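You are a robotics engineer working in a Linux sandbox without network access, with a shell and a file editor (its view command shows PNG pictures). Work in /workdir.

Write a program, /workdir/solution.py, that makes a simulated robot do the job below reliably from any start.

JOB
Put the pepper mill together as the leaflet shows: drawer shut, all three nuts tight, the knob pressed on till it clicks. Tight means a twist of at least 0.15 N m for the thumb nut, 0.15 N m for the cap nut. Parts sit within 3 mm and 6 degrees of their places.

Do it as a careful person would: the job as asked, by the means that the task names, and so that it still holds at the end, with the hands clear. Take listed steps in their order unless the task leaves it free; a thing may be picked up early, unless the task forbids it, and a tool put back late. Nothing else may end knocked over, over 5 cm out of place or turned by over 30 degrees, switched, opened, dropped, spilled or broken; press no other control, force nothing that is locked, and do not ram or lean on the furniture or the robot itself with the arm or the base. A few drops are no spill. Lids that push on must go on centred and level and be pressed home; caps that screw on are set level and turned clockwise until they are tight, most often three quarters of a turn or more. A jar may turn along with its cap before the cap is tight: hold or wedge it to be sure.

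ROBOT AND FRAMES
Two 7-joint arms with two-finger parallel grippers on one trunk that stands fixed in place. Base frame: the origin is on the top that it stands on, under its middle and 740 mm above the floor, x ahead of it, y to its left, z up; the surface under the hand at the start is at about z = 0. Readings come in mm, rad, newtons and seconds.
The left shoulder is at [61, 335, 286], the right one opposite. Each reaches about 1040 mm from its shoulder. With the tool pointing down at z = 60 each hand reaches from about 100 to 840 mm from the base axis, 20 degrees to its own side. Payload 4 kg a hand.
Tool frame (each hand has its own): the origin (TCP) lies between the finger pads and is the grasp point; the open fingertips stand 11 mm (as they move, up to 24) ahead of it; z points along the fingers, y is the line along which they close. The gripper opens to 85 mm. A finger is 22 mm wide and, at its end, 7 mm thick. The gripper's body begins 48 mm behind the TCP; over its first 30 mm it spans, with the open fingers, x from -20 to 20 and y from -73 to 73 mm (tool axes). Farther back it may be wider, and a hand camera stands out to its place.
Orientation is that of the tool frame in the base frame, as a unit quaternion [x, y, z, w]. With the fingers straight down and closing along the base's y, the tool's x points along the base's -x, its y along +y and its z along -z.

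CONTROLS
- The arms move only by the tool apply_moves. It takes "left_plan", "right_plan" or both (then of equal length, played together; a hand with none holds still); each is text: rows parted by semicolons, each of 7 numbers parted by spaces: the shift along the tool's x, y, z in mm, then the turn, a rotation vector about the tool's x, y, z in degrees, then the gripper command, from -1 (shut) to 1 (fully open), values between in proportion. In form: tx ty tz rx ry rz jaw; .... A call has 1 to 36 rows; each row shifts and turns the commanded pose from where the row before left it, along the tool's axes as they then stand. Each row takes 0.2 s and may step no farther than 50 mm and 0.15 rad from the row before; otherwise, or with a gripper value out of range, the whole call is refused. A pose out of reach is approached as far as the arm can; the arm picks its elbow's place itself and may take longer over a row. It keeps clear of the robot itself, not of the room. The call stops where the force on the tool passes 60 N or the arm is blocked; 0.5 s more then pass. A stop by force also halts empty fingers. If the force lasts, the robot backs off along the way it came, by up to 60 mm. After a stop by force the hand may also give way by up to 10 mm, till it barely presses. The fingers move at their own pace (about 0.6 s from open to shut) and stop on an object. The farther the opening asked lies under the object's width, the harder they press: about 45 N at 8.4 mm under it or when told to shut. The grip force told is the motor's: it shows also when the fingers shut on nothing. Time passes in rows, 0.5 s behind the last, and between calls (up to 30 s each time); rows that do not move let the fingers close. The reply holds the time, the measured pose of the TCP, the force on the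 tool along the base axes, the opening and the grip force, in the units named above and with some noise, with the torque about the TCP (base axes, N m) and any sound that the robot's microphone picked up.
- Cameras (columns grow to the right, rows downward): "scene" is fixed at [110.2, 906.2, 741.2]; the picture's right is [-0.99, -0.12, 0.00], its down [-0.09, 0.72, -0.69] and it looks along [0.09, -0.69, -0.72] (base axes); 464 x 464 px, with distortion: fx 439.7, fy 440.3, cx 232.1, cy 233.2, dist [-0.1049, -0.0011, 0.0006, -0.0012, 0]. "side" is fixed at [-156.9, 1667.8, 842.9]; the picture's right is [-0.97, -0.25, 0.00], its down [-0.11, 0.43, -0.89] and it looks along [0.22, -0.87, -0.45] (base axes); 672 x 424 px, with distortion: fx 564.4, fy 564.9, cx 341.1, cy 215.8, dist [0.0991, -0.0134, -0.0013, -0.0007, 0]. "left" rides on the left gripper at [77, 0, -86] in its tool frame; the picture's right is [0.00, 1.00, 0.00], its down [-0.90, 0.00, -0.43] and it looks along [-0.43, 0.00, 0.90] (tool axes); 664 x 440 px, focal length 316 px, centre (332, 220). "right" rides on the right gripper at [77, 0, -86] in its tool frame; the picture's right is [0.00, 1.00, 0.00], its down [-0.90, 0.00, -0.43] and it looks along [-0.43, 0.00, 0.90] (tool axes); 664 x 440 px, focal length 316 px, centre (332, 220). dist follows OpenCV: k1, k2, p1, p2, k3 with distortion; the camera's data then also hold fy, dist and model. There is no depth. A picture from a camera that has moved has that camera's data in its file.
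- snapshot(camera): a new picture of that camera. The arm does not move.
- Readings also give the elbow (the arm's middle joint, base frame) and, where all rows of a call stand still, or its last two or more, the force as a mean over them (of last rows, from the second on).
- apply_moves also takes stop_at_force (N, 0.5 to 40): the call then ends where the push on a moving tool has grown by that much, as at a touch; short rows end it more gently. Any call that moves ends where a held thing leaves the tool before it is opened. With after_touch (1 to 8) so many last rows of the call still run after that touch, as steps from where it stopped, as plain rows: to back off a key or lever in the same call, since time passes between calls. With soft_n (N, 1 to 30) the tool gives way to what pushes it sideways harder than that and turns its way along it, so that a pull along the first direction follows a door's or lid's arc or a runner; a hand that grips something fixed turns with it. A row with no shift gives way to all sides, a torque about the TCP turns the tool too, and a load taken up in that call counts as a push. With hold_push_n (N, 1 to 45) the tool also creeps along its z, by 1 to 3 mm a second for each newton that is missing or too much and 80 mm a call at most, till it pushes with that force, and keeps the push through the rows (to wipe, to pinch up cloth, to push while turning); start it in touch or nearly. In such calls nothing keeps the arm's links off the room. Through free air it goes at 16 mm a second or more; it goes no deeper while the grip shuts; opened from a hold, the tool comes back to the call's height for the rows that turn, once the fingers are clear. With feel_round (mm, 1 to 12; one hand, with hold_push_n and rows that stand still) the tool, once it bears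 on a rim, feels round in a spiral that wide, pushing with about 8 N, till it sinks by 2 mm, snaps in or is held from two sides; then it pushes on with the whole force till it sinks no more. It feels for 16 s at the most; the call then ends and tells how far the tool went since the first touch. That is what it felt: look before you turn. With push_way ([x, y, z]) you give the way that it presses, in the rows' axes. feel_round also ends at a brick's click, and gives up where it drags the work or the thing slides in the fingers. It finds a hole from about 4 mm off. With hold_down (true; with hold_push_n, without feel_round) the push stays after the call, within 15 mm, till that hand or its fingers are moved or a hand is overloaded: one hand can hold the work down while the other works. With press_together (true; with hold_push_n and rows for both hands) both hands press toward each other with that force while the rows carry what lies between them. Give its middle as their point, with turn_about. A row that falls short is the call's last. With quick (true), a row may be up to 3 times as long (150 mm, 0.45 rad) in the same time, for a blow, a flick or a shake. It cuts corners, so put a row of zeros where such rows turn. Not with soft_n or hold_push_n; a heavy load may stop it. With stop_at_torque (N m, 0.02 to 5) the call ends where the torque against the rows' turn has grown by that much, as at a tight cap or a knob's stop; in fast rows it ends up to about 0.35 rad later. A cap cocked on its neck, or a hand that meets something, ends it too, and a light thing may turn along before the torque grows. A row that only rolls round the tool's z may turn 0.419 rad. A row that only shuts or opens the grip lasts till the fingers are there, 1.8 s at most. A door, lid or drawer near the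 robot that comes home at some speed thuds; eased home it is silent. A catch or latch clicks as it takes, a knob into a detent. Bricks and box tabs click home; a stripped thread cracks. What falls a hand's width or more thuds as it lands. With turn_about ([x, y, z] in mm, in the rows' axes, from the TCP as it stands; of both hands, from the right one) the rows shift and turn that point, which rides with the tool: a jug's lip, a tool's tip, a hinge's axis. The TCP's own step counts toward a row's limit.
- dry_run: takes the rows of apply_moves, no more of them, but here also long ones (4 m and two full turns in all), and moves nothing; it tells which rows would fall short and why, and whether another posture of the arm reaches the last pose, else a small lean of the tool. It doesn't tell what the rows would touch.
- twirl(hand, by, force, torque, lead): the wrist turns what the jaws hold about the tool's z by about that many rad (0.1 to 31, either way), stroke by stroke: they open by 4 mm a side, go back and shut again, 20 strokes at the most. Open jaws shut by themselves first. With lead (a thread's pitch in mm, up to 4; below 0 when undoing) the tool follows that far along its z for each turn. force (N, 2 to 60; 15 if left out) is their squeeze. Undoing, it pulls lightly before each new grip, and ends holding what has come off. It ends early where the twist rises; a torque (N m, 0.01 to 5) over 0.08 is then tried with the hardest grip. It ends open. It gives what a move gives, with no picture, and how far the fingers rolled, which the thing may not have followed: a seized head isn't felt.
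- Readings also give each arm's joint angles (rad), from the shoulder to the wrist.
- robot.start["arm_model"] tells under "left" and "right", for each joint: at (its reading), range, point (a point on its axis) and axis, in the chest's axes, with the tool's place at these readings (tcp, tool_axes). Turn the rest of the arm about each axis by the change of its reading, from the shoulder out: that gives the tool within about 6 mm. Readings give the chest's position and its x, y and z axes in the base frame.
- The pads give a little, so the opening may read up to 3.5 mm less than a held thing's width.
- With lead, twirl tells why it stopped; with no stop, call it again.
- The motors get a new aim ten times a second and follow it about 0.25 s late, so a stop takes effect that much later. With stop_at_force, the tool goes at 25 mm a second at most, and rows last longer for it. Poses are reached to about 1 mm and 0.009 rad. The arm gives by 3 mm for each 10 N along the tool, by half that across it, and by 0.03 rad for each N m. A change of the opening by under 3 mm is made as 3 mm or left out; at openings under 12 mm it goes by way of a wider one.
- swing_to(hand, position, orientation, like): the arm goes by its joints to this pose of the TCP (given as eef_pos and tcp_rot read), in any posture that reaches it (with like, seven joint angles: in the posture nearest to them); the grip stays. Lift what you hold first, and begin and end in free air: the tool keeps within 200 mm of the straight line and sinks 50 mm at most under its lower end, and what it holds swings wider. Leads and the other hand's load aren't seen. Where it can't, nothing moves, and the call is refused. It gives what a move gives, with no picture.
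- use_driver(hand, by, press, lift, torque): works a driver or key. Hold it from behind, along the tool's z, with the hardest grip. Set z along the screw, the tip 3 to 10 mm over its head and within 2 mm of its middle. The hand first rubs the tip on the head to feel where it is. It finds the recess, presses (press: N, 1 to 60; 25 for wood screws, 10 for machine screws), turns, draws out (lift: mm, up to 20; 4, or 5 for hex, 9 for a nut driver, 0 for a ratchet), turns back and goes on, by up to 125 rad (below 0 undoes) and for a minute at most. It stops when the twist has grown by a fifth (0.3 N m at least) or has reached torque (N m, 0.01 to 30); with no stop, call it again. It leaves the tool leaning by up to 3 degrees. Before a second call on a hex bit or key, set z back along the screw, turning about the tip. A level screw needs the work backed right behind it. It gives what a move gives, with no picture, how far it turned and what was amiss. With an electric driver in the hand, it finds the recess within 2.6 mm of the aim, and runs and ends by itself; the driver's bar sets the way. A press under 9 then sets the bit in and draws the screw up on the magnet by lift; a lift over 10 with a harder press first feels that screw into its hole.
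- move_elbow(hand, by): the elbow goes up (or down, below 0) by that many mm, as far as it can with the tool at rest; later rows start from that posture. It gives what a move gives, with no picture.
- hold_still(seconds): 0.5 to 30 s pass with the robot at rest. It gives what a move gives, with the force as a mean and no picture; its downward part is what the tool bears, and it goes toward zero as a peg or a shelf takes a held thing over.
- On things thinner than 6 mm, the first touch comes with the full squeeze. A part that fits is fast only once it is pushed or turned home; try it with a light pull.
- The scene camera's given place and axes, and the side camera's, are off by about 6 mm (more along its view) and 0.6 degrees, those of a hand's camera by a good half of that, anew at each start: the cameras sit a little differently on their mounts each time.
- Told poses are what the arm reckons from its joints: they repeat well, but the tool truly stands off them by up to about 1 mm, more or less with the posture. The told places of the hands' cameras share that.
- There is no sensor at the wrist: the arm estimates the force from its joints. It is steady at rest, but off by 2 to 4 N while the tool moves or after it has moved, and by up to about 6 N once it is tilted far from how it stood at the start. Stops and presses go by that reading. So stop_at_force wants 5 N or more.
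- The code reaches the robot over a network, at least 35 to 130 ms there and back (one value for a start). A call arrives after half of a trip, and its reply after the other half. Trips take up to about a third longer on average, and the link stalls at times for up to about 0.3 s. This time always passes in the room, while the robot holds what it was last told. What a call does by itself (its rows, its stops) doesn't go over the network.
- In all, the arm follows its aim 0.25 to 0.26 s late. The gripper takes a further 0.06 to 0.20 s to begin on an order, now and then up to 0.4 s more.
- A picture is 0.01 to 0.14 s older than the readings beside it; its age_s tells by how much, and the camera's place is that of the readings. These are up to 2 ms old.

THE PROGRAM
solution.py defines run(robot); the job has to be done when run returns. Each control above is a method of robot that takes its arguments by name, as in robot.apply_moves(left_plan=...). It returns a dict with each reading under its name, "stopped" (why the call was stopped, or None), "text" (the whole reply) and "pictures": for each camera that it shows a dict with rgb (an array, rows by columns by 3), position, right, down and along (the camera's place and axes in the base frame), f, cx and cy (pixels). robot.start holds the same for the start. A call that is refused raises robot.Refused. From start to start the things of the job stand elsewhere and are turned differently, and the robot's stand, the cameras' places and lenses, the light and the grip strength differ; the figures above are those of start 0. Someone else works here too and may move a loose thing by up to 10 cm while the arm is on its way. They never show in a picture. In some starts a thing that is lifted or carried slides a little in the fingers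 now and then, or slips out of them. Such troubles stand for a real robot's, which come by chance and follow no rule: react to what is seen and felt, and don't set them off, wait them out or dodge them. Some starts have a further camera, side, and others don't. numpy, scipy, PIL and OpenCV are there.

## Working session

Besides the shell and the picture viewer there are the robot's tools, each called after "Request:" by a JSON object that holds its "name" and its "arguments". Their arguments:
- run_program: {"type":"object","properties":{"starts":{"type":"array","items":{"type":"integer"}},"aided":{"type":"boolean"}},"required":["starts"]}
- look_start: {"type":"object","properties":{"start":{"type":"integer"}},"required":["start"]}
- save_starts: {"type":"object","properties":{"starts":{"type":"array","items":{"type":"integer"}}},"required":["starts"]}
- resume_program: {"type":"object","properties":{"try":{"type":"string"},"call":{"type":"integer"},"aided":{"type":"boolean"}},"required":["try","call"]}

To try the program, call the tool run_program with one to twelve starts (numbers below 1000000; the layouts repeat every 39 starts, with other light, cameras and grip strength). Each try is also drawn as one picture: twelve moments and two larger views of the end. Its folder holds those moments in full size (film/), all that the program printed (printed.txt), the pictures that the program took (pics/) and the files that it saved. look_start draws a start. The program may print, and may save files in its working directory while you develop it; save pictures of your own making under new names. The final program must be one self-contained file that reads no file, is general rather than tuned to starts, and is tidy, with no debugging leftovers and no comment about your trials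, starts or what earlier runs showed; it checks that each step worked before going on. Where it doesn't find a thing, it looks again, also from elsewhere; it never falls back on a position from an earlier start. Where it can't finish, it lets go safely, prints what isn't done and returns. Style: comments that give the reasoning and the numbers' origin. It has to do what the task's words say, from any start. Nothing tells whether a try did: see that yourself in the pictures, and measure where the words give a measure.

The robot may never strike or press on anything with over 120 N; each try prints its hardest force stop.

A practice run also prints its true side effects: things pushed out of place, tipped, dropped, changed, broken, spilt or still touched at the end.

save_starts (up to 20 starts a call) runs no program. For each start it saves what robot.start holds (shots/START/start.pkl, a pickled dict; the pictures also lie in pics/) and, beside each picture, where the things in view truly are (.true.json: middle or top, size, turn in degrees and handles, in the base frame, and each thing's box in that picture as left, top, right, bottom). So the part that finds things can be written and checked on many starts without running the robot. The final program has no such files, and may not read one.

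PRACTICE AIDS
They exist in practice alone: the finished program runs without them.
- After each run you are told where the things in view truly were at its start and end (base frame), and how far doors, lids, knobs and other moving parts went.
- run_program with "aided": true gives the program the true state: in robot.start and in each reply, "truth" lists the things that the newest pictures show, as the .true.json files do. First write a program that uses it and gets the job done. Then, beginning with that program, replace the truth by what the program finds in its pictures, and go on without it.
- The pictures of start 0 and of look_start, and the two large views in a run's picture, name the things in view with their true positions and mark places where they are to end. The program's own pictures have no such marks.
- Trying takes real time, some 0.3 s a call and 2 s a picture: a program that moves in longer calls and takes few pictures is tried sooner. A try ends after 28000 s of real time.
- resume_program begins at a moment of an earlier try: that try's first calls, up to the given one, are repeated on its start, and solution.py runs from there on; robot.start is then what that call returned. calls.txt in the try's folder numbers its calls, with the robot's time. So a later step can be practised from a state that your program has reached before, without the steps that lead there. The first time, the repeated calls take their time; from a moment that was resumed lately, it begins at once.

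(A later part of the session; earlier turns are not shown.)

Request:
{"name": "run_program", "arguments": {"starts": [25,14,18], "aided": true}}

```text
start 25: the program ran to its end; ended at 702 s after 217 calls; force stops 0; side effects: none; picture: runs/006_start25/film.png
truly, at the start (base frame, mm): mill case middle [222.0, -45.0, 61.0], turned -92.0 degrees; mill drawer middle [500.0, 175.0, 20.0], turned -98.0 degrees; ring burr middle [453.0, -404.0, 11.0], turned -49.0 degrees; burr shaft middle [339.0, -117.0, 46.0], turned -179.0 degrees; hopper middle [326.0, -320.0, 15.0], turned 165.0 degrees; bridge bar middle [315.0, 269.0, 5.0], turned -37.0 degrees; spacer sleeve middle [208.0, 107.0, 9.0], turned 34.0 degrees; crank middle [438.0, -260.0, 12.0], turned -17.0 degrees; thumb nut middle [465.0, -118.0, 7.0], turned -144.0 degrees; thumb nut middle [367.0, -8.0, 7.0], turned -170.0 degrees; cap nut middle [202.0, -178.0, 10.0], turned -101.0 degrees; wooden knob middle [298.0, -482.0, 15.0], turned 123.0 degrees; leaflet middle [622.0, -186.0, 133.0], turned -87.0 degrees
truly, at the end (base frame, mm): mill case middle [218.0, -56.0, 61.0], turned -95.0 degrees; mill drawer middle [500.0, 175.0, 20.0], turned -98.0 degrees; ring burr middle [218.0, -55.0, 69.0], turned 62.0 degrees; burr shaft middle [217.0, -56.0, 102.0], turned 167.0 degrees; hopper middle [217.0, -55.0, 85.0], turned -109.0 degrees; bridge bar middle [218.0, -56.0, 105.0], turned -94.0 degrees; spacer sleeve middle [217.0, -56.0, 119.0], turned 55.0 degrees; crank middle [211.0, -89.0, 138.0], turned -99.0 degrees; thumb nut middle [214.0, -102.0, 117.0], turned -124.0 degrees; thumb nut middle [221.0, -10.0, 117.0], turned -136.0 degrees; cap nut middle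 [202.0, -178.0, 10.0], turned -101.0 degrees; wooden knob middle [298.0, -482.0, 15.0], turned 123.0 degrees; leaflet middle [622.0, -186.0, 133.0], turned -87.0 degrees

start 14: the program ran to its end; ended at 723 s after 232 calls; force stops 0; side effects: none; picture: runs/006_start14/film.png
truly, at the start (base frame, mm): mill case middle [225.0, -91.0, 61.0], turned 82.0 degrees; mill drawer middle [202.0, 112.0, 20.0], turned -129.0 degrees; ring burr middle [493.0, -403.0, 11.0], turned 66.0 degrees; burr shaft middle [342.0, -389.0, 46.0], turned -156.0 degrees; hopper middle [195.0, -229.0, 15.0], turned -82.0 degrees; bridge bar middle [493.0, 202.0, 5.0], turned 36.0 degrees; spacer sleeve middle [344.0, 71.0, 9.0], turned 26.0 degrees; crank middle [319.0, -306.0, 12.0], turned 94.0 degrees; thumb nut middle [226.0, 328.0, 7.0], turned -149.0 degrees; thumb nut middle [344.0, 128.0, 7.0], turned -137.0 degrees; cap nut middle [374.0, -102.0, 10.0], turned -104.0 degrees; wooden knob middle [331.0, -38.0, 15.0], turned 128.0 degrees; leaflet middle [560.0, -99.0, 133.0], turned -91.0 degrees
truly, at the end (base frame, mm): mill case middle [223.0, -91.0, 61.0], turned 80.0 degrees; mill drawer middle [202.0, 112.0, 20.0], turned -129.0 degrees; ring burr middle [223.0, -91.0, 69.0], turned 163.0 degrees; burr shaft middle [222.0, -91.0, 102.0], turned -78.0 degrees; hopper middle [223.0, -90.0, 86.0], turned -115.0 degrees; bridge bar middle [223.0, -91.0, 106.0], turned -101.0 degrees; spacer sleeve middle [222.0, -90.0, 120.0], turned -23.0 degrees; crank middle [225.0, -55.0, 141.0], turned 84.0 degrees; thumb nut middle [231.0, -46.0, 116.0], turned 20.0 degrees; thumb nut middle [215.0, -136.0, 119.0], turned -37.0 degrees; cap nut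 middle [374.0, -102.0, 10.0], turned -104.0 degrees; wooden knob middle [331.0, -38.0, 15.0], turned 128.0 degrees; leaflet middle [560.0, -99.0, 133.0], turned -91.0 degrees

start 18: the program ran to its end; ended at 664 s after 227 calls; force stops 0; side effects: none; picture: runs/006_start18/film.png
truly, at the start (base frame, mm): mill case middle [332.0, 197.0, 61.0], turned -94.0 degrees; mill drawer middle [304.0, 486.0, 20.0], turned -61.0 degrees; ring burr middle [137.0, 143.0, 11.0], turned 48.0 degrees; burr shaft middle [411.0, -20.0, 46.0], turned -106.0 degrees; hopper middle [307.0, -46.0, 15.0], turned 142.0 degrees; bridge bar middle [543.0, 378.0, 5.0], turned -91.0 degrees; spacer sleeve middle [389.0, 307.0, 9.0], turned -106.0 degrees; crank middle [305.0, -232.0, 12.0], turned 161.0 degrees; thumb nut middle [189.0, 331.0, 7.0], turned 130.0 degrees; thumb nut middle [462.0, 40.0, 7.0], turned -43.0 degrees; cap nut middle [118.0, 84.0, 10.0], turned -169.0 degrees; wooden knob middle [223.0, 144.0, 15.0], turned -4.0 degrees; leaflet middle [601.0, 93.0, 133.0], turned -88.0 degrees
truly, at the end (base frame, mm): mill case middle [331.0, 196.0, 61.0], turned -93.0 degrees; mill drawer middle [304.0, 486.0, 20.0], turned -61.0 degrees; ring burr middle [331.0, 196.0, 69.0], turned 58.0 degrees; burr shaft middle [331.0, 195.0, 102.0], turned -50.0 degrees; hopper middle [331.0, 196.0, 86.0], turned 177.0 degrees; bridge bar middle [331.0, 195.0, 106.0], turned 86.0 degrees; spacer sleeve middle [331.0, 194.0, 119.0], turned 171.0 degrees; crank middle [330.0, 160.0, 141.0], turned -93.0 degrees; thumb nut middle [329.0, 150.0, 116.0], turned -75.0 degrees; thumb nut middle [334.0, 242.0, 119.0], turned 27.0 degrees; cap nut middle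 [118.0, 84.0, 10.0], turned -169.0 degrees; wooden knob middle [223.0, 144.0, 15.0], turned -4.0 degrees; leaflet middle [601.0, 93.0, 133.0], turned -88.0 degrees
```

```bash
cd /workdir && grep -v "swing\|snap" runs/006_start25/log.txt | cut -c1-260
```

```text
3 8s apply l [222.0, -45.3, 169.7] yaw158.4 tilt0.3 F[0.0, -0.2, 1.9] Tz0.13 w85.3 q3=-0.00 q7=2.36 
5 11s apply l [221.5, -44.8, 170.0] yaw-111.3 tilt0.3 F[-0.8, 0.1, -0.8] Tz0.16 w85.3 q3=0.95 q7=1.28 
7 15s apply l [222.2, -44.7, 219.9] yaw-111.8 tilt0.1 F[-0.7, 0.5, 0.9] Tz-0.11 w85.3 q3=-0.04 q7=0.78 
9 17s apply l [221.8, -45.6, 220.6] yaw-21.9 tilt0.2 F[1.5, -0.5, -0.6] Tz-0.07 w85.3 q3=1.09 q7=-0.29 
11 21s apply l [221.8, -44.8, 169.7] yaw-21.6 tilt0.1 F[1.1, 0.2, 0.5] Tz-0.02 w85.3 q3=0.00 q7=-0.78 
13 23s apply l [221.8, -44.6, 169.9] yaw68.4 tilt0.2 F[-0.6, -0.1, -1.1] Tz0.12 w85.3 q3=0.99 q7=-1.82 
15 27s apply l [222.4, -45.3, 219.4] yaw68.6 tilt0.1 F[0.7, -0.3, 0.7] Tz-0.04 w85.3 q3=0.00 q7=-2.35 
   # calib left [0.41, -2.12, 0.39, 0.13, -0.13, -0.09] [222.04, -45.62, -0.0, -0.04, -0.04, -92.0] [0.87, 0.89, 0.93, 0.92]
   #   single [222.14, -45.75, -0.12, -0.05, -0.2, -92.1]
   #   single [221.96, -45.72, -0.2, -0.02, -0.02, -92.01]
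   #   single [221.81, -45.38, 0.02, -0.31, 0.1, -92.0]
   #   single [222.04, -45.65, 0.03, 0.01, -0.0, -91.95]
21 43s apply r [222.0, -45.4, 220.4] yaw-164.9 tilt0.0 F[2.1, -0.7, 0.6] Tz0.08 w85.3 q3=-0.05 q7=2.34 
24 46s apply r [221.4, -45.7, 169.9] yaw105.0 tilt0.3 F[1.9, 0.0, 0.8] Tz0.09 w85.3 q3=1.07 q7=1.26 
25 47s apply r [221.8, -45.8, 170.0] yaw105.2 tilt0.1 F[1.8, 0.2, 0.8] Tz0.10 w85.3 q3=1.07 q7=1.26 
27 50s apply r [221.8, -45.7, 170.4] yaw-12.0 tilt0.2 F[1.7, -1.7, 1.4] Tz-0.05 w85.3 q3=1.62 q7=-0.30 
29 56s apply r [221.8, -46.1, 219.5] yaw15.3 tilt0.1 F[0.1, 0.0, -1.3] Tz-0.05 w85.3 q3=-0.00 q7=-0.79 
32 59s apply r [221.9, -45.5, 170.2] yaw-74.8 tilt0.1 F[1.6, -1.7, -1.5] Tz-0.20 w85.3 q3=1.08 q7=-1.88 
33 60s apply r [222.0, -45.4, 170.3] yaw-74.6 tilt0.1 F[1.1, -1.6, -1.6] Tz-0.24 w85.3 q3=1.08 q7=-1.87 
   # calib right [-0.78, 0.75, -0.06, -0.0, -0.33, -0.12] [221.49, -45.9, 0.0, -0.1, 0.02, -92.26] [0.93, 0.93, 0.95, 0.96]
   #   single [221.44, -46.0, -0.18, -0.16, 0.06, -92.25]
   #   single [221.56, -45.89, 0.04, -0.02, -0.07, -92.25]
   #   single [221.28, -46.06, 0.0, -0.36, -0.02, -92.23]
   #   single [221.59, -45.84, 0.04, 0.02, -0.06, -92.33]
   # ===== ring burr
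35 62s apply r [222.0, -45.5, 170.2] yaw-74.5 tilt0.1 F[1.4, -1.5, -1.6] Tz-0.24 w58.0 q3=1.08 q7=-1.87 
   # pre ring burr [452.9, -405.43, -0.0, 0.0, -0.0, -49.0] 0.48 true [453.0, -404.0, 0.0, 0.0, 0.0, -49.0]
39 70s apply r [452.3, -404.8, 35.1] yaw-18.6 tilt0.3 F[0.9, 0.0, 0.5] Tz0.27 w58.0 q3=0.01 q7=-0.13 
40 71s apply r [453.4, -405.5, 36.5] yaw-19.1 tilt0.5 F[1.5, -0.4, -1.5] Tz0.14 w58.3 q3=-0.00 q7=-0.12 
41 72s apply r [453.1, -405.3, 35.2] yaw-19.1 tilt0.3 F[1.2, -0.4, -0.4] Tz0.04 w58.0 q3=0.01 q7=-0.14 
42 74s apply r [453.1, -405.4, 35.4] yaw-19.1 tilt0.3 F[1.2, -1.1, 0.0] Tz0.06 w40.0 q3=0.01 q7=-0.14 
   # held0 [-0.27, -0.04, 35.4, -179.9, -0.23, 29.89]
43 75s apply r [453.1, -405.6, 60.5] yaw-19.1 tilt0.3 F[1.0, 1.0, -2.6] Tz-0.16 w40.0 q3=0.01 q7=-0.14 
46 81s apply r [221.7, -45.8, 110.8] yaw87.6 tilt0.3 F[0.2, 0.7, -1.8] Tz0.00 w40.0 q3=0.00 q7=0.48 
47 82s apply r [221.7, -45.7, 110.7] yaw87.6 tilt0.3 F[0.3, 0.6, -1.6] Tz0.00 w40.0 q3=0.00 q7=0.48 
   # case [0.28, -0.17, -0.06, 0.02, -0.01, 0.02] 0.87
   # held [-0.04, -0.1, 35.93, -179.78, 0.14, 0.0] 0.64
   # held free [-1.46, -0.13, 37.84, -179.56, 0.59, 0.01] 0.77
49 83s apply r [221.5, -46.2, 107.0] yaw88.1 tilt0.3 F[1.3, 0.6, -0.8] Tz0.20 w40.0 q3=0.00 q7=0.48 
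50 84s apply r [221.6, -46.2, 107.2] yaw88.1 tilt0.2 F[1.1, 0.5, -1.0] Tz0.19 w40.0 q3=0.00 q7=0.48 
51 85s apply r [221.5, -46.2, 106.8] yaw87.5 tilt0.3 F[1.3, 0.3, -1.2] Tz0.21 w40.0 q3=0.01 q7=0.47 
52 87s apply r {'stop_at_force': 6}[221.6, -44.3, 103.0] yaw87.5 tilt0.2 F[1.9, 0.0, 0.6] Tz0.31 w40.0 q3=0.00 q7=0.47 !! stopped in row 5 (right hand): the force on the tool changed by as much as was asked; the commanded pose now lies on the row's line, as fa
   # depth [-1.75, 0.13, 11.13]
53 97s apply r {'hold_push_n': 8, 'feel_round': 2.5}[217.1, -45.6, 97.9] yaw88.1 tilt0.2 F[3.9, 0.7, 1.4] Tz0.08 w40.0 q3=-0.01 q7=0.46 !! the right tool went since the first touch: [-4.4, -1.0, -5.1] | stopped in row 4 (right hand): it sank and bears again, o
   # depth [-0.28, -4.31, 6.03]
54 99s apply r {'stop_at_force': 6}[217.1, -45.5, 97.9] yaw88.1 tilt0.4 F[3.7, 0.2, 1.5] Tz0.09 w40.0 q3=-0.01 q7=0.46 !! stopped in row 3 (right hand): the force on the tool changed by as much as was asked; the commanded pose now lies on the row's line, as fa
   # depth [-0.27, -4.31, 6.03]
55 100s apply r [217.1, -45.6, 97.9] yaw88.1 tilt0.4 F[3.6, -0.1, 1.0] Tz0.09 w50.4 q3=-0.01 q7=0.46 
56 101s apply r [216.8, -45.6, 175.7] yaw88.1 tilt0.2 F[1.5, 0.3, -1.8] Tz-0.27 w50.4 q3=-0.03 q7=0.46 
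   # RESULT ring burr [-2.0, -0.1, 55.0, 0.0, 0.0, 149.0] 21 [55.0, 95.0] case [218.0, -50.0, 0.0, 0.0, 0.0, -93.0]
   # ===== shaft
58 103s apply r [216.8, -45.6, 175.5] yaw88.1 tilt0.2 F[1.4, 0.3, -1.8] Tz-0.27 w25.2 q3=-0.03 q7=0.46 
61 106s apply r [339.0, -117.5, 96.9] yaw91.1 tilt0.2 F[1.6, 0.5, 1.3] Tz0.15 w25.2 q3=-0.02 q7=0.93 
62 107s apply r [339.2, -117.3, 96.7] yaw90.6 tilt0.4 F[2.0, 1.4, 1.3] Tz0.25 w25.2 q3=-0.02 q7=0.92 
63 108s apply r [338.9, -116.4, 97.2] yaw91.1 tilt0.4 F[1.3, 0.6, 1.2] Tz0.17 w25.2 q3=-0.02 q7=0.91 
64 109s apply r [338.7, -117.3, 96.8] yaw91.1 tilt0.2 F[1.6, 1.2, 0.8] Tz0.13 w25.2 q3=-0.02 q7=0.93 
65 110s apply r [338.8, -117.3, 96.7] yaw91.1 tilt0.1 F[1.1, 0.8, 0.1] Tz-0.03 w6.8 q3=-0.02 q7=0.93 
   # held0 [0.43, 0.34, 96.7, 179.92, -0.08, -89.87]
66 111s apply r [338.8, -116.9, 122.3] yaw91.1 tilt0.2 F[2.2, -0.5, -1.5] Tz-0.18 w6.8 q3=-0.03 q7=0.93 
69 116s apply r [221.2, -46.0, 184.5] yaw87.7 tilt0.2 F[0.5, 0.7, -0.7] Tz0.20 w6.8 q3=-0.02 q7=0.48 
   # case [4.79, -4.26, -0.09, 0.01, -0.0, -0.83] 0.94
   # held [0.93, -0.21, 96.67, 179.96, 0.05, -89.87] 0.92
   # held free [1.25, -0.23, 95.76, -179.78, 0.1, -89.87] 0.94
71 118s apply r [216.8, -51.8, 178.1] yaw87.2 tilt0.2 F[0.6, 1.6, -1.2] Tz0.17 w6.8 q3=-0.02 q7=0.47 
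72 118s apply r [217.0, -51.5, 176.9] yaw87.2 tilt0.5 F[-0.5, 0.8, -0.9] Tz0.15 w6.8 q3=-0.02 q7=0.47 
73 120s apply r [216.8, -49.9, 177.5] yaw86.8 tilt0.5 F[-0.2, -0.2, -1.4] Tz0.08 w6.8 q3=-0.02 q7=0.46 
74 123s apply r {'stop_at_force': 6}[216.9, -51.7, 152.9] yaw87.2 tilt0.4 F[0.3, -0.8, 0.2] Tz0.15 w6.8 q3=-0.02 q7=0.46 !! stopped in row 15 (right hand): the force on the tool changed by as much as was asked; the commanded pose now lies on the row's line, as
   # depth [-0.09, 0.62, 2.35]
75 124s apply r [216.9, -51.7, 152.8] yaw87.2 tilt0.5 F[0.1, -0.4, 0.0] Tz0.13 w17.3 q3=-0.02 q7=0.46 
76 125s apply r [217.1, -51.5, 188.3] yaw87.2 tilt0.2 F[1.3, -0.3, -2.0] Tz-0.06 w17.3 q3=-0.03 q7=0.46 
   # RESULT shaft [2.0, 0.1, 56.0, 0.0, 0.0, -90.0] 0 [56.0, 147.0] case [218.0, -50.0, 0.0, 0.0, 0.0, -93.0]
   # ===== hopper
78 127s apply r [217.1, -51.5, 187.9] yaw87.2 tilt0.1 F[1.3, -0.4, -2.0] Tz-0.08 w85.3 q3=-0.03 q7=0.46 
   # pre hopper [326.16, -320.27, -0.0, 0.0, 0.0, 165.0] 0.74 true [326.0, -320.0, 0.0, 0.0, 0.0, 165.0]
81 132s apply r [326.3, -320.2, 36.1] yaw0.2 tilt0.0 F[2.2, 0.9, -0.3] Tz0.24 w85.3 q3=-0.00 q7=-0.03 
82 133s apply r [326.6, -320.0, 36.3] yaw-0.3 tilt0.1 F[2.5, 0.8, -0.4] Tz0.21 w72.0 q3=0.00 q7=-0.04 
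   # held0 [-0.44, 0.2, 36.3, 179.89, 0.03, -165.34]
83 134s apply r [326.5, -320.5, 61.1] yaw-0.2 tilt0.2 F[1.8, 0.1, -3.5] Tz-0.24 w72.0 q3=0.00 q7=-0.04 
86 140s apply r [216.3, -51.6, 122.0] yaw87.2 tilt0.1 F[0.5, 0.9, -2.1] Tz0.07 w72.0 q3=-0.04 q7=0.44 
87 141s apply r [216.6, -51.3, 122.5] yaw87.2 tilt0.1 F[0.7, 1.0, -2.4] Tz0.06 w72.0 q3=-0.04 q7=0.44 
   # case [-0.09, 0.03, 0.19, -0.01, 0.0, 0.04] 0.92
   # held [0.06, -0.09, 36.71, -179.67, 0.19, 0.0] 0.67
   # held free [-0.8, -0.14, 37.61, -179.83, -1.03, -0.0] 0.72
89 142s apply r [217.3, -49.0, 118.9] yaw86.8 tilt0.2 F[0.5, 2.5, 1.4] Tz0.10 w72.0 q3=-0.04 q7=0.44 
90 143s apply r [217.2, -50.5, 118.6] yaw87.0 tilt0.3 F[1.8, 3.5, 3.0] Tz0.06 w72.0 q3=-0.04 q7=0.43 
91 144s apply r [217.2, -50.6, 118.5] yaw87.0 tilt0.5 F[2.6, 1.7, 3.7] Tz0.06 w72.0 q3=-0.04 q7=0.43 
92 146s apply r {'stop_at_force': 6}[216.8, -51.4, 116.8] yaw87.0 tilt0.6 F[2.3, 1.5, -0.1] Tz-0.02 w72.0 q3=-0.03 q7=0.42 !! stopped in row 4 (right hand): the force on the tool changed by as much as was asked; the commanded pose now lies on the row's line, a
   # depth [0.67, 0.11, 12.05]
93 163s apply r {'hold_push_n': 8, 'feel_round': 2.5}[216.7, -56.3, 114.3] yaw86.3 tilt0.9 F[6.9, 2.0, 2.4] Tz-0.12 w72.0 q3=-0.06 q7=0.39 !! the right tool went since the first touch: [0.1, -5.2, -2.6]
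   # depth [5.57, 0.48, 9.55]
94 164s apply r {'stop_at_force': 6}[216.8, -56.6, 114.2] yaw86.3 tilt1.0 F[2.8, 0.6, -3.2] Tz-0.10 w72.0 q3=-0.06 q7=0.39 !! stopped in row 3 (right hand): the force on the tool changed by as much as was asked; the commanded pose now lies on the row's line, a
   # depth [5.81, 0.65, 9.45]
95 165s apply r [216.8, -56.5, 114.3] yaw86.3 tilt1.0 F[1.6, 0.5, -1.3] Tz-0.05 w82.4 q3=-0.06 q7=0.39 
96 167s apply r [217.5, -56.9, 174.9] yaw86.4 tilt1.1 F[0.1, -1.2, -1.1] Tz-0.12 w82.4 q3=-0.07 q7=0.41 
   # RESULT hopper [1.0, 0.07, 73.0, 0.0, 0.0, -14.0] 10 [73.0, 115.0] case [218.0, -54.0, 0.0, 0.0, 0.0, -94.0]
   # ===== bridge
98 168s apply l [180.3, 537.4, 420.2] yaw-164.9 tilt0.3 F[1.0, -1.2, 2.0] Tz0.05 w39.6 q3=0.02 q7=-2.37 
101 178s apply l [179.9, 537.6, 420.3] yaw35.5 tilt0.3 F[-1.2, -1.2, -1.1] Tz0.08 w39.6 q3=0.85 q7=-0.13 
   # pre bridge [315.25, 268.94, -0.0, -0.0, -0.0, -36.59] 0.84 true [315.0, 269.0, 0.0, 0.0, 0.0, -37.0]
105 186s apply l [315.1, 268.9, 25.9] yaw-36.5 tilt0.3 F[1.8, -1.2, 1.1] Tz0.16 w39.6 q3=-0.01 q7=0.36 
106 187s apply l [315.0, 269.0, 26.1] yaw-36.5 tilt0.3 F[1.7, -1.4, 1.6] Tz0.11 w22.0 q3=-0.01 q7=0.36 
   # held0 [0.35, -0.09, 26.1, 179.96, 0.25, 0.12]
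107 188s apply l [315.2, 268.7, 50.6] yaw-36.5 tilt0.3 F[1.4, 0.1, -1.8] Tz0.07 w22.0 q3=-0.02 q7=0.36 
110 193s apply l [217.1, -50.5, 181.1] yaw-92.9 tilt0.3 F[0.4, 0.0, -2.1] Tz-0.02 w22.0 q3=-0.06 q7=0.41 
   # case [4.73, 1.46, 0.09, 0.0, -0.02, -1.26] 0.95
   # held [0.98, 0.07, 26.77, 179.95, 0.89, 0.08] 0.96
   # held free [0.56, 0.08, 27.68, 179.95, 0.35, 0.06] 0.96
112 194s apply l [218.8, -55.2, 175.1] yaw-94.3 tilt0.9 F[0.3, -0.8, -0.6] Tz0.17 w22.0 q3=-0.07 q7=0.43 
113 195s apply l [217.9, -54.6, 174.8] yaw-94.3 tilt0.8 F[1.2, -0.8, -1.4] Tz0.17 w22.0 q3=-0.07 q7=0.42 
114 196s apply l [218.1, -54.6, 174.4] yaw-93.8 tilt1.1 F[0.2, -0.9, -2.0] Tz0.03 w22.0 q3=-0.07 q7=0.42 
115 200s apply l {'stop_at_force': 6}[218.9, -55.3, 154.1] yaw-94.0 tilt1.0 F[0.8, 0.0, 0.7] Tz0.17 w22.0 q3=-0.04 q7=0.43 !! stopped in row 13 (left hand): the force on the tool changed by as much as was asked; the commanded pose now lies on the row's line, a
   # depth [0.29, 0.45, 29.19]
116 217s apply l {'hold_push_n': 8, 'feel_round': 2.5}[218.4, -55.0, 154.0] yaw-94.3 tilt0.6 F[-0.8, -2.1, 6.7] Tz0.02 w22.0 q3=-0.07 q7=0.43 !! the left tool went since the first touch: [-0.2, 0.4, -0.1]
   # depth [0.22, -0.03, 29.1]
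117 218s apply l {'stop_at_force': 6}[218.6, -53.9, 154.1] yaw-94.3 tilt0.3 F[0.0, -1.2, -0.5] Tz0.01 w22.0 q3=-0.07 q7=0.43 !! stopped in row 3 (left hand): the force on the tool changed by as much as was asked; the commanded pose now lies on the row's line, 
   # depth [-0.74, 0.1, 29.2]
118 219s apply l [218.1, -52.5, 154.1] yaw-94.3 tilt0.7 F[0.2, -1.4, 1.3] Tz0.20 w31.7 q3=-0.07 q7=0.42 
119 220s apply l [218.0, -53.0, 189.0] yaw-94.3 tilt0.7 F[1.0, -0.6, -0.9] Tz-0.17 w31.7 q3=-0.08 q7=0.42 
   # RESULT bridge [1.0, 0.07, 101.0, 0.0, 0.0, 0.0] 8 [101.0, 127.0] case [218.0, -54.0, 0.0, 0.0, 0.0, -94.0]
   # ===== thumb nut 1
121 222s apply r [180.2, -538.4, 420.2] yaw-36.7 tilt0.2 F[1.7, -0.4, -2.1] Tz-0.28 w40.3 q3=0.03 q7=0.41 
   # pre thumb nut 1 [464.85, -118.68, -0.0, 0.0, 0.0, -144.0] 0.98 true [465.0, -118.0, 0.0, 0.0, 0.0, -144.0]
127 236s apply r [465.3, -119.3, 29.0] yaw36.0 tilt0.1 F[2.1, -0.9, -1.8] Tz0.08 w40.3 q3=-0.02 q7=0.13 
128 237s apply r [465.0, -117.8, 28.1] yaw36.1 tilt0.1 F[2.2, -1.8, -2.2] Tz0.02 w40.3 q3=-0.02 q7=0.13 
129 238s apply r [465.1, -118.9, 28.5] yaw35.5 tilt0.4 F[1.6, -0.6, -2.6] Tz-0.11 w40.3 q3=-0.02 q7=0.13 
130 239s apply r [465.0, -118.8, 28.4] yaw36.1 tilt0.1 F[2.0, 0.2, -2.1] Tz-0.01 w40.3 q3=-0.02 q7=0.13 
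131 240s apply r [465.0, -118.8, 28.3] yaw36.1 tilt0.1 F[2.3, -0.1, -2.4] Tz-0.03 w22.0 q3=-0.02 q7=0.13 
   # held0 [-0.03, -0.24, 28.3, 179.89, -0.04, -179.89]
132 241s apply r [464.7, -118.9, 54.1] yaw36.1 tilt0.2 F[0.6, -0.2, -1.3] Tz-0.12 w22.0 q3=-0.02 q7=0.13 
135 246s apply r [214.9, -101.5, 159.5] yaw85.5 tilt0.3 F[3.3, 0.9, -2.0] Tz0.13 w22.0 q3=-0.02 q7=0.51 
   # case [0.24, -0.45, 0.06, 0.0, 0.0, -0.29] 0.95
   # held [0.88, -0.18, 28.4, -179.89, 0.11, 0.0] 0.92
   # held free [-0.12, -0.08, 29.97, 179.8, 1.02, -0.0] 1.0
137 247s apply r [214.4, -101.9, 152.5] yaw85.5 tilt0.3 F[1.8, 0.6, -1.2] Tz0.12 w22.0 q3=-0.02 q7=0.51 
138 248s apply r [214.4, -103.1, 152.5] yaw85.5 tilt0.1 F[1.5, -0.4, -1.5] Tz0.09 w22.0 q3=-0.02 q7=0.52 
139 249s apply r [214.3, -101.6, 152.6] yaw85.5 tilt0.1 F[1.2, -0.8, -2.0] Tz0.14 w22.0 q3=-0.02 q7=0.52 
140 251s apply r {'stop_at_force': 6}[214.4, -101.2, 144.3] yaw85.5 tilt0.3 F[3.3, 1.9, -0.2] Tz0.00 w22.0 q3=-0.02 q7=0.52 !! stopped in row 7 (right hand): the force on the tool changed by as much as was asked; the commanded pose now lies on the row's line, 
   # depth [-1.37, 0.03, 7.71]
142 253s apply r {'hold_push_n': 6}[214.4, -101.2, 144.3] yaw85.5 tilt0.2 F[0.9, 2.1, 5.1] Tz0.00 w22.0 q3=-0.02 q7=0.52 
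   # depth [-1.33, -0.01, 7.71]
143 304s twirl r {'by': 12.5, 'force': 20, 'torque': 0.2, 'lead': 1.25}[214.1, -103.2, 141.9] yaw-90.4 tilt0.4 F[1.0, 0.0, -0.2] Tz-0.01 w32.8 q3=0.51 q7=-2.35 !! fingers rolled: 12.497 | strokes: 5
   # depth [2.56, 0.16, 5.31]
   # RESULT thumb nut 1 [46.17, -0.78, 114.0, 0.0, 0.0, 4.0] 0 [114.0, 128.0] case [218.0, -56.0, 0.0, 0.0, 0.0, -94.0]
145 370s twirl r {'by': 31, 'force': 20, 'torque': 0.2, 'lead': 1.25}[214.3, -102.9, 140.3] yaw-160.3 tilt0.6 F[1.7, -1.5, -0.2] Tz-0.01 w33.8 q3=1.33 q7=-3.06 !! fingers rolled: 13.788 | strokes: 5
   # depth [1.56, -0.45, 3.7]
   # RESULT thumb nut 1 [46.1, 0.22, 112.0, 0.0, 0.0, -61.0] 0 [112.0, 126.0] case [217.0, -57.0, 0.0, 0.0, 0.0, -94.0]
147 443s twirl r {'by': 31, 'force': 20, 'torque': 0.2, 'lead': 1.25}[213.4, -102.8, 138.1] yaw-94.3 tilt0.9 F[-0.2, -0.4, -0.5] Tz0.06 w33.5 q3=0.43 q7=-2.45 !! fingers rolled: 11.956 | strokes: 6
   # depth [1.77, -0.28, 1.5]
   # RESULT thumb nut 1 [46.1, 0.22, 110.0, 0.0, 0.0, -30.0] 0 [110.0, 124.0] case [217.0, -57.0, 0.0, 0.0, 0.0, -94.0]
149 444s apply r [213.4, -102.8, 138.0] yaw-94.3 tilt0.9 F[-0.2, -0.6, -0.7] Tz0.09 w31.0 q3=0.43 q7=-2.45 
150 446s apply r [213.6, -102.7, 175.4] yaw-94.3 tilt1.0 F[0.3, -1.6, -1.5] Tz-0.24 w31.0 q3=0.44 q7=-2.53 
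   # RESULT thumb nut 1 [46.1, 0.22, 110.0, 0.0, 0.0, -30.0] 0 [110.0, 124.0] case [217.0, -57.0, 0.0, 0.0, 0.0, -94.0]
   # ===== thumb nut 2
152 447s apply r [213.6, -102.7, 175.3] yaw-94.3 tilt0.9 F[0.2, -1.7, -1.5] Tz-0.25 w39.6 q3=0.44 q7=-2.53 
155 453s apply r [366.8, -8.3, 73.1] yaw40.2 tilt0.1 F[2.1, 1.1, 0.4] Tz0.04 w39.6 q3=-0.66 q7=-0.65 
   # pre thumb nut 2 [366.62, -8.36, -0.0, -0.0, 0.0, -170.0] 0.99 true [367.0, -8.0, 0.0, 0.0, 0.0, -170.0]
157 455s apply r [366.4, -8.3, 28.4] yaw39.8 tilt0.0 F[-1.3, -0.3, 0.9] Tz0.29 w39.6 q3=-0.58 q7=-0.71 
158 456s apply r [366.5, -8.4, 28.4] yaw39.8 tilt0.0 F[-1.1, -0.3, 0.9] Tz0.30 w21.6 q3=-0.58 q7=-0.71 
   # held0 [0.12, 0.05, 28.4, 180.0, -0.0, -150.23]
159 457s apply r [366.6, -8.2, 53.6] yaw39.8 tilt0.0 F[1.5, 0.0, -0.9] Tz-0.27 w21.6 q3=-0.62 q7=-0.68 
162 463s apply r [221.9, -9.9, 159.7] yaw85.5 tilt0.1 F[1.9, -0.8, -0.8] Tz0.05 w21.6 q3=-0.00 q7=0.39 
   # case [2.99, -0.92, -0.28, 0.0, -0.01, 0.0] 0.94
   # held [1.27, -0.11, 28.45, -179.99, 0.02, -0.0] 0.92
   # held free [0.9, -0.05, 29.05, 179.89, 0.2, -0.0] 0.95
164 464s apply r [220.3, -14.1, 152.9] yaw85.5 tilt0.1 F[1.1, -0.9, 1.5] Tz0.31 w21.6 q3=-0.00 q7=0.40 
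165 466s apply r {'stop_at_force': 6}[220.6, -11.8, 144.3] yaw85.5 tilt0.3 F[2.6, 0.3, -0.2] Tz0.14 w21.6 q3=-0.01 q7=0.39 !! stopped in row 7 (right hand): the force on the tool changed by as much as was asked; the commanded pose now lies on the row's line, a
   # depth [-2.38, 0.12, 7.97]
167 468s apply r {'hold_push_n': 6}[220.6, -11.9, 144.3] yaw85.5 tilt0.4 F[1.1, 1.0, 6.3] Tz0.14 w21.6 q3=-0.01 q7=0.40 
   # depth [-2.32, 0.17, 7.97]
168 517s twirl r {'by': 12.5, 'force': 20, 'torque': 0.2, 'lead': 1.25}[220.6, -12.2, 142.3] yaw-90.6 tilt0.5 F[1.4, -0.1, -0.4] Tz-0.09 w32.8 q3=0.48 q7=-2.41 !! fingers rolled: 12.497 | strokes: 5
   # depth [0.56, 0.31, 5.95]
   # RESULT thumb nut 2 [-46.17, -0.02, 114.0, 0.0, 0.0, -25.0] 0 [114.0, 128.0] case [217.0, -57.0, 0.0, 0.0, 0.0, -95.0]
170 577s twirl r {'by': 31, 'force': 20, 'torque': 0.2, 'lead': 1.25}[221.1, -11.4, 141.2] yaw-140.7 tilt0.2 F[3.7, -0.5, -1.4] Tz-0.11 w32.8 q3=0.87 q7=-3.06 !! fingers rolled: 13.439 | strokes: 5
   # depth [-0.51, -0.09, 4.86]
   # RESULT thumb nut 2 [-46.09, -1.02, 112.0, 0.0, 0.0, -76.0] 0 [112.0, 126.0] case [218.0, -57.0, 0.0, 0.0, 0.0, -95.0]
172 644s twirl r {'by': 31, 'force': 20, 'torque': 0.2, 'lead': 1.25}[221.0, -10.8, 140.0] yaw-60.8 tilt0.8 F[2.5, -1.5, -0.7] Tz0.06 w32.8 q3=0.40 q7=-1.95 !! fingers rolled: 11.694 | strokes: 6 | stopped: the twist at the wrist rose to the torque asked for
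   # depth [-1.37, 1.49, 3.65]
   # RESULT thumb nut 2 [-46.09, -1.02, 110.0, 0.0, 0.0, -41.0] 0 [110.0, 124.0] case [218.0, -56.0, 0.0, 0.0, 0.0, -95.0]
174 644s apply r [221.0, -10.8, 140.0] yaw-60.8 tilt0.8 F[2.6, -1.4, -0.7] Tz0.07 w32.8 q3=0.40 q7=-1.95 
175 646s apply r [220.8, -10.8, 175.0] yaw-60.9 tilt0.8 F[1.5, -0.7, -1.7] Tz-0.13 w32.8 q3=0.42 q7=-1.99 
   # RESULT thumb nut 2 [-46.09, -1.02, 110.0, 0.0, 0.0, -41.0] 0 [110.0, 124.0] case [218.0, -56.0, 0.0, 0.0, 0.0, -95.0]
   # ===== spacer
177 647s apply r [220.8, -10.7, 175.1] yaw-60.8 tilt0.8 F[1.5, -0.7, -1.8] Tz-0.12 w35.6 q3=0.42 q7=-1.99 
178 649s apply r [221.3, -10.9, 175.3] yaw46.7 tilt0.8 F[1.7, -1.0, -0.3] Tz-0.01 w35.6 q3=-0.96 q7=-0.77 
   # pre spacer [207.96, 106.9, -0.0, -0.0, -0.0, 34.0] 0.96 true [208.0, 107.0, 0.0, 0.0, 0.0, 34.0]
182 655s apply r [207.7, 106.4, 29.2] yaw63.9 tilt0.4 F[2.8, -0.2, -0.4] Tz-0.04 w35.6 q3=0.00 q7=-0.13 
183 656s apply r [208.5, 107.7, 29.2] yaw63.9 tilt0.4 F[2.2, -0.7, -1.0] Tz-0.08 w35.6 q3=0.00 q7=-0.13 
184 657s apply r [207.8, 106.5, 29.2] yaw64.4 tilt0.3 F[3.2, -0.6, -0.7] Tz-0.03 w35.6 q3=-0.01 q7=-0.12 
185 658s apply r [207.8, 106.6, 29.3] yaw63.9 tilt0.2 F[3.5, -0.3, -0.8] Tz0.00 w35.6 q3=-0.01 q7=-0.12 
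186 660s apply r [207.9, 106.7, 29.5] yaw63.9 tilt0.4 F[4.1, -0.5, -0.1] Tz0.03 w17.6 q3=-0.01 q7=-0.12 
   # held0 [0.32, 0.11, 29.5, 179.87, 0.34, 29.85]
187 661s apply r [208.1, 106.6, 55.0] yaw63.9 tilt0.4 F[2.6, 0.9, -0.5] Tz-0.23 w17.6 q3=-0.01 q7=-0.12 
190 666s apply r [217.0, -58.7, 183.9] yaw85.5 tilt0.5 F[1.2, 1.1, -0.4] Tz0.09 w17.6 q3=-0.02 q7=0.45 
   # case [-1.67, 0.21, -0.12, 0.0, 0.01, -0.42] 0.95
   # held [1.74, -0.09, 29.51, 179.67, 0.21, -0.0] 0.97
   # held free [1.48, 0.12, 29.8, 178.93, 0.06, 0.0] 0.97
192 667s apply r [216.9, -58.5, 178.0] yaw85.1 tilt0.5 F[1.2, 0.6, 0.3] Tz0.03 w17.6 q3=-0.02 q7=0.44 
193 668s apply r [216.8, -58.5, 176.9] yaw85.1 tilt0.7 F[1.0, 0.6, 0.4] Tz0.10 w17.6 q3=-0.02 q7=0.45 
194 669s apply r [217.9, -59.2, 177.2] yaw85.1 tilt0.5 F[1.2, 0.8, 0.2] Tz-0.08 w17.6 q3=-0.02 q7=0.44 
195 674s apply r {'stop_at_force': 6}[217.4, -57.8, 139.6] yaw84.9 tilt0.2 F[0.7, 0.1, 0.7] Tz0.16 w17.6 q3=-0.03 q7=0.43 !! stopped in row 21 (right hand): the force on the tool changed by as much as was asked; the commanded pose now lies on the row's line, a
   # depth [-1.02, 0.35, 2.31]
196 675s apply r [217.7, -59.0, 139.7] yaw84.9 tilt0.2 F[0.8, 0.0, 0.1] Tz0.06 w27.7 q3=-0.03 q7=0.44 
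197 676s apply r [217.1, -59.1, 175.1] yaw84.9 tilt0.2 F[0.3, 0.0, -3.5] Tz-0.19 w27.7 q3=-0.04 q7=0.44 
   # RESULT spacer [-0.91, -1.08, 110.0, 0.0, 0.0, 150.0] 0 [110.0, 127.0] case [218.0, -56.0, 0.0, 0.0, 0.0, -95.0]
   # ===== crank
199 677s apply r [217.1, -59.0, 174.9] yaw84.9 tilt0.2 F[0.4, 0.0, -3.6] Tz-0.19 w39.6 q3=-0.04 q7=0.44 
   # pre crank [405.05, -250.59, -0.0, 0.0, 0.0, -17.19] 0.98 true [405.97, -250.21, 0.0, 0.0, 0.0, -17.0]
203 683s apply r [405.5, -249.9, 25.9] yaw-17.2 tilt0.0 F[1.7, -1.1, 1.0] Tz0.17 w39.6 q3=0.03 q7=-0.48 
204 684s apply r [404.8, -250.7, 26.0] yaw-17.2 tilt0.0 F[2.1, -0.4, 0.4] Tz0.06 w39.6 q3=0.02 q7=-0.48 
205 686s apply r [404.8, -250.7, 25.9] yaw-17.2 tilt0.0 F[2.0, -0.7, 0.3] Tz0.04 w22.0 q3=0.02 q7=-0.48 
   # held0 [0.21, -0.18, 25.9, -180.0, -0.0, -0.05]
206 687s apply r [404.2, -250.8, 50.8] yaw-17.2 tilt0.0 F[0.3, -2.4, -2.5] Tz-0.09 w22.0 q3=0.03 q7=-0.48 
209 693s apply r [217.1, -56.4, 181.0] yaw-94.8 tilt0.3 F[3.1, -0.1, -1.3] Tz-0.19 w22.0 q3=1.43 q7=-2.03 
210 694s apply r [217.2, -56.8, 180.8] yaw-94.6 tilt0.1 F[2.9, -0.1, -1.3] Tz-0.17 w22.0 q3=1.43 q7=-2.03 
   # case [0.02, 0.3, 0.31, 0.0, -0.02, -0.06] 0.95
   # held [0.31, -0.23, 26.46, 179.89, -0.14, -0.05] 0.96
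   # held free [0.08, -0.21, 27.29, 179.56, -0.5, 0.02] 0.95
212 695s apply r [217.1, -56.7, 174.2] yaw-95.7 tilt0.3 F[2.8, -0.9, -0.7] Tz0.02 w22.0 q3=1.41 q7=-2.03 
213 696s apply r [217.2, -56.7, 175.0] yaw-95.2 tilt0.3 F[2.5, -1.4, -1.3] Tz0.06 w22.0 q3=1.41 q7=-2.02 
214 699s apply r {'stop_at_force': 6}[216.9, -56.0, 154.0] yaw-94.8 tilt0.1 F[0.9, -1.5, -0.1] Tz-0.02 w22.0 q3=1.34 q7=-1.97 !! stopped in row 12 (right hand): the force on the tool changed by as much as was asked; the commanded pose now lies on the row's lin
   # depth [-0.59, -0.25, 2.45]
215 700s apply r [216.9, -56.0, 154.0] yaw-94.8 tilt0.1 F[1.0, -1.4, -0.6] Tz-0.04 w31.7 q3=1.34 q7=-1.97 
216 702s apply r [216.7, -56.4, 189.0] yaw-94.8 tilt0.1 F[2.9, -1.3, -2.1] Tz-0.07 w31.7 q3=1.44 q7=-2.06 
   # RESULT crank [0.07, -1.76, 122.0, 0.0, 0.0, -4.0] 5 [122.0, 153.0] case [218.0, -56.0, 0.0, 0.0, 0.0, -95.0]
   # real 1369.81 cpu 6.45
```

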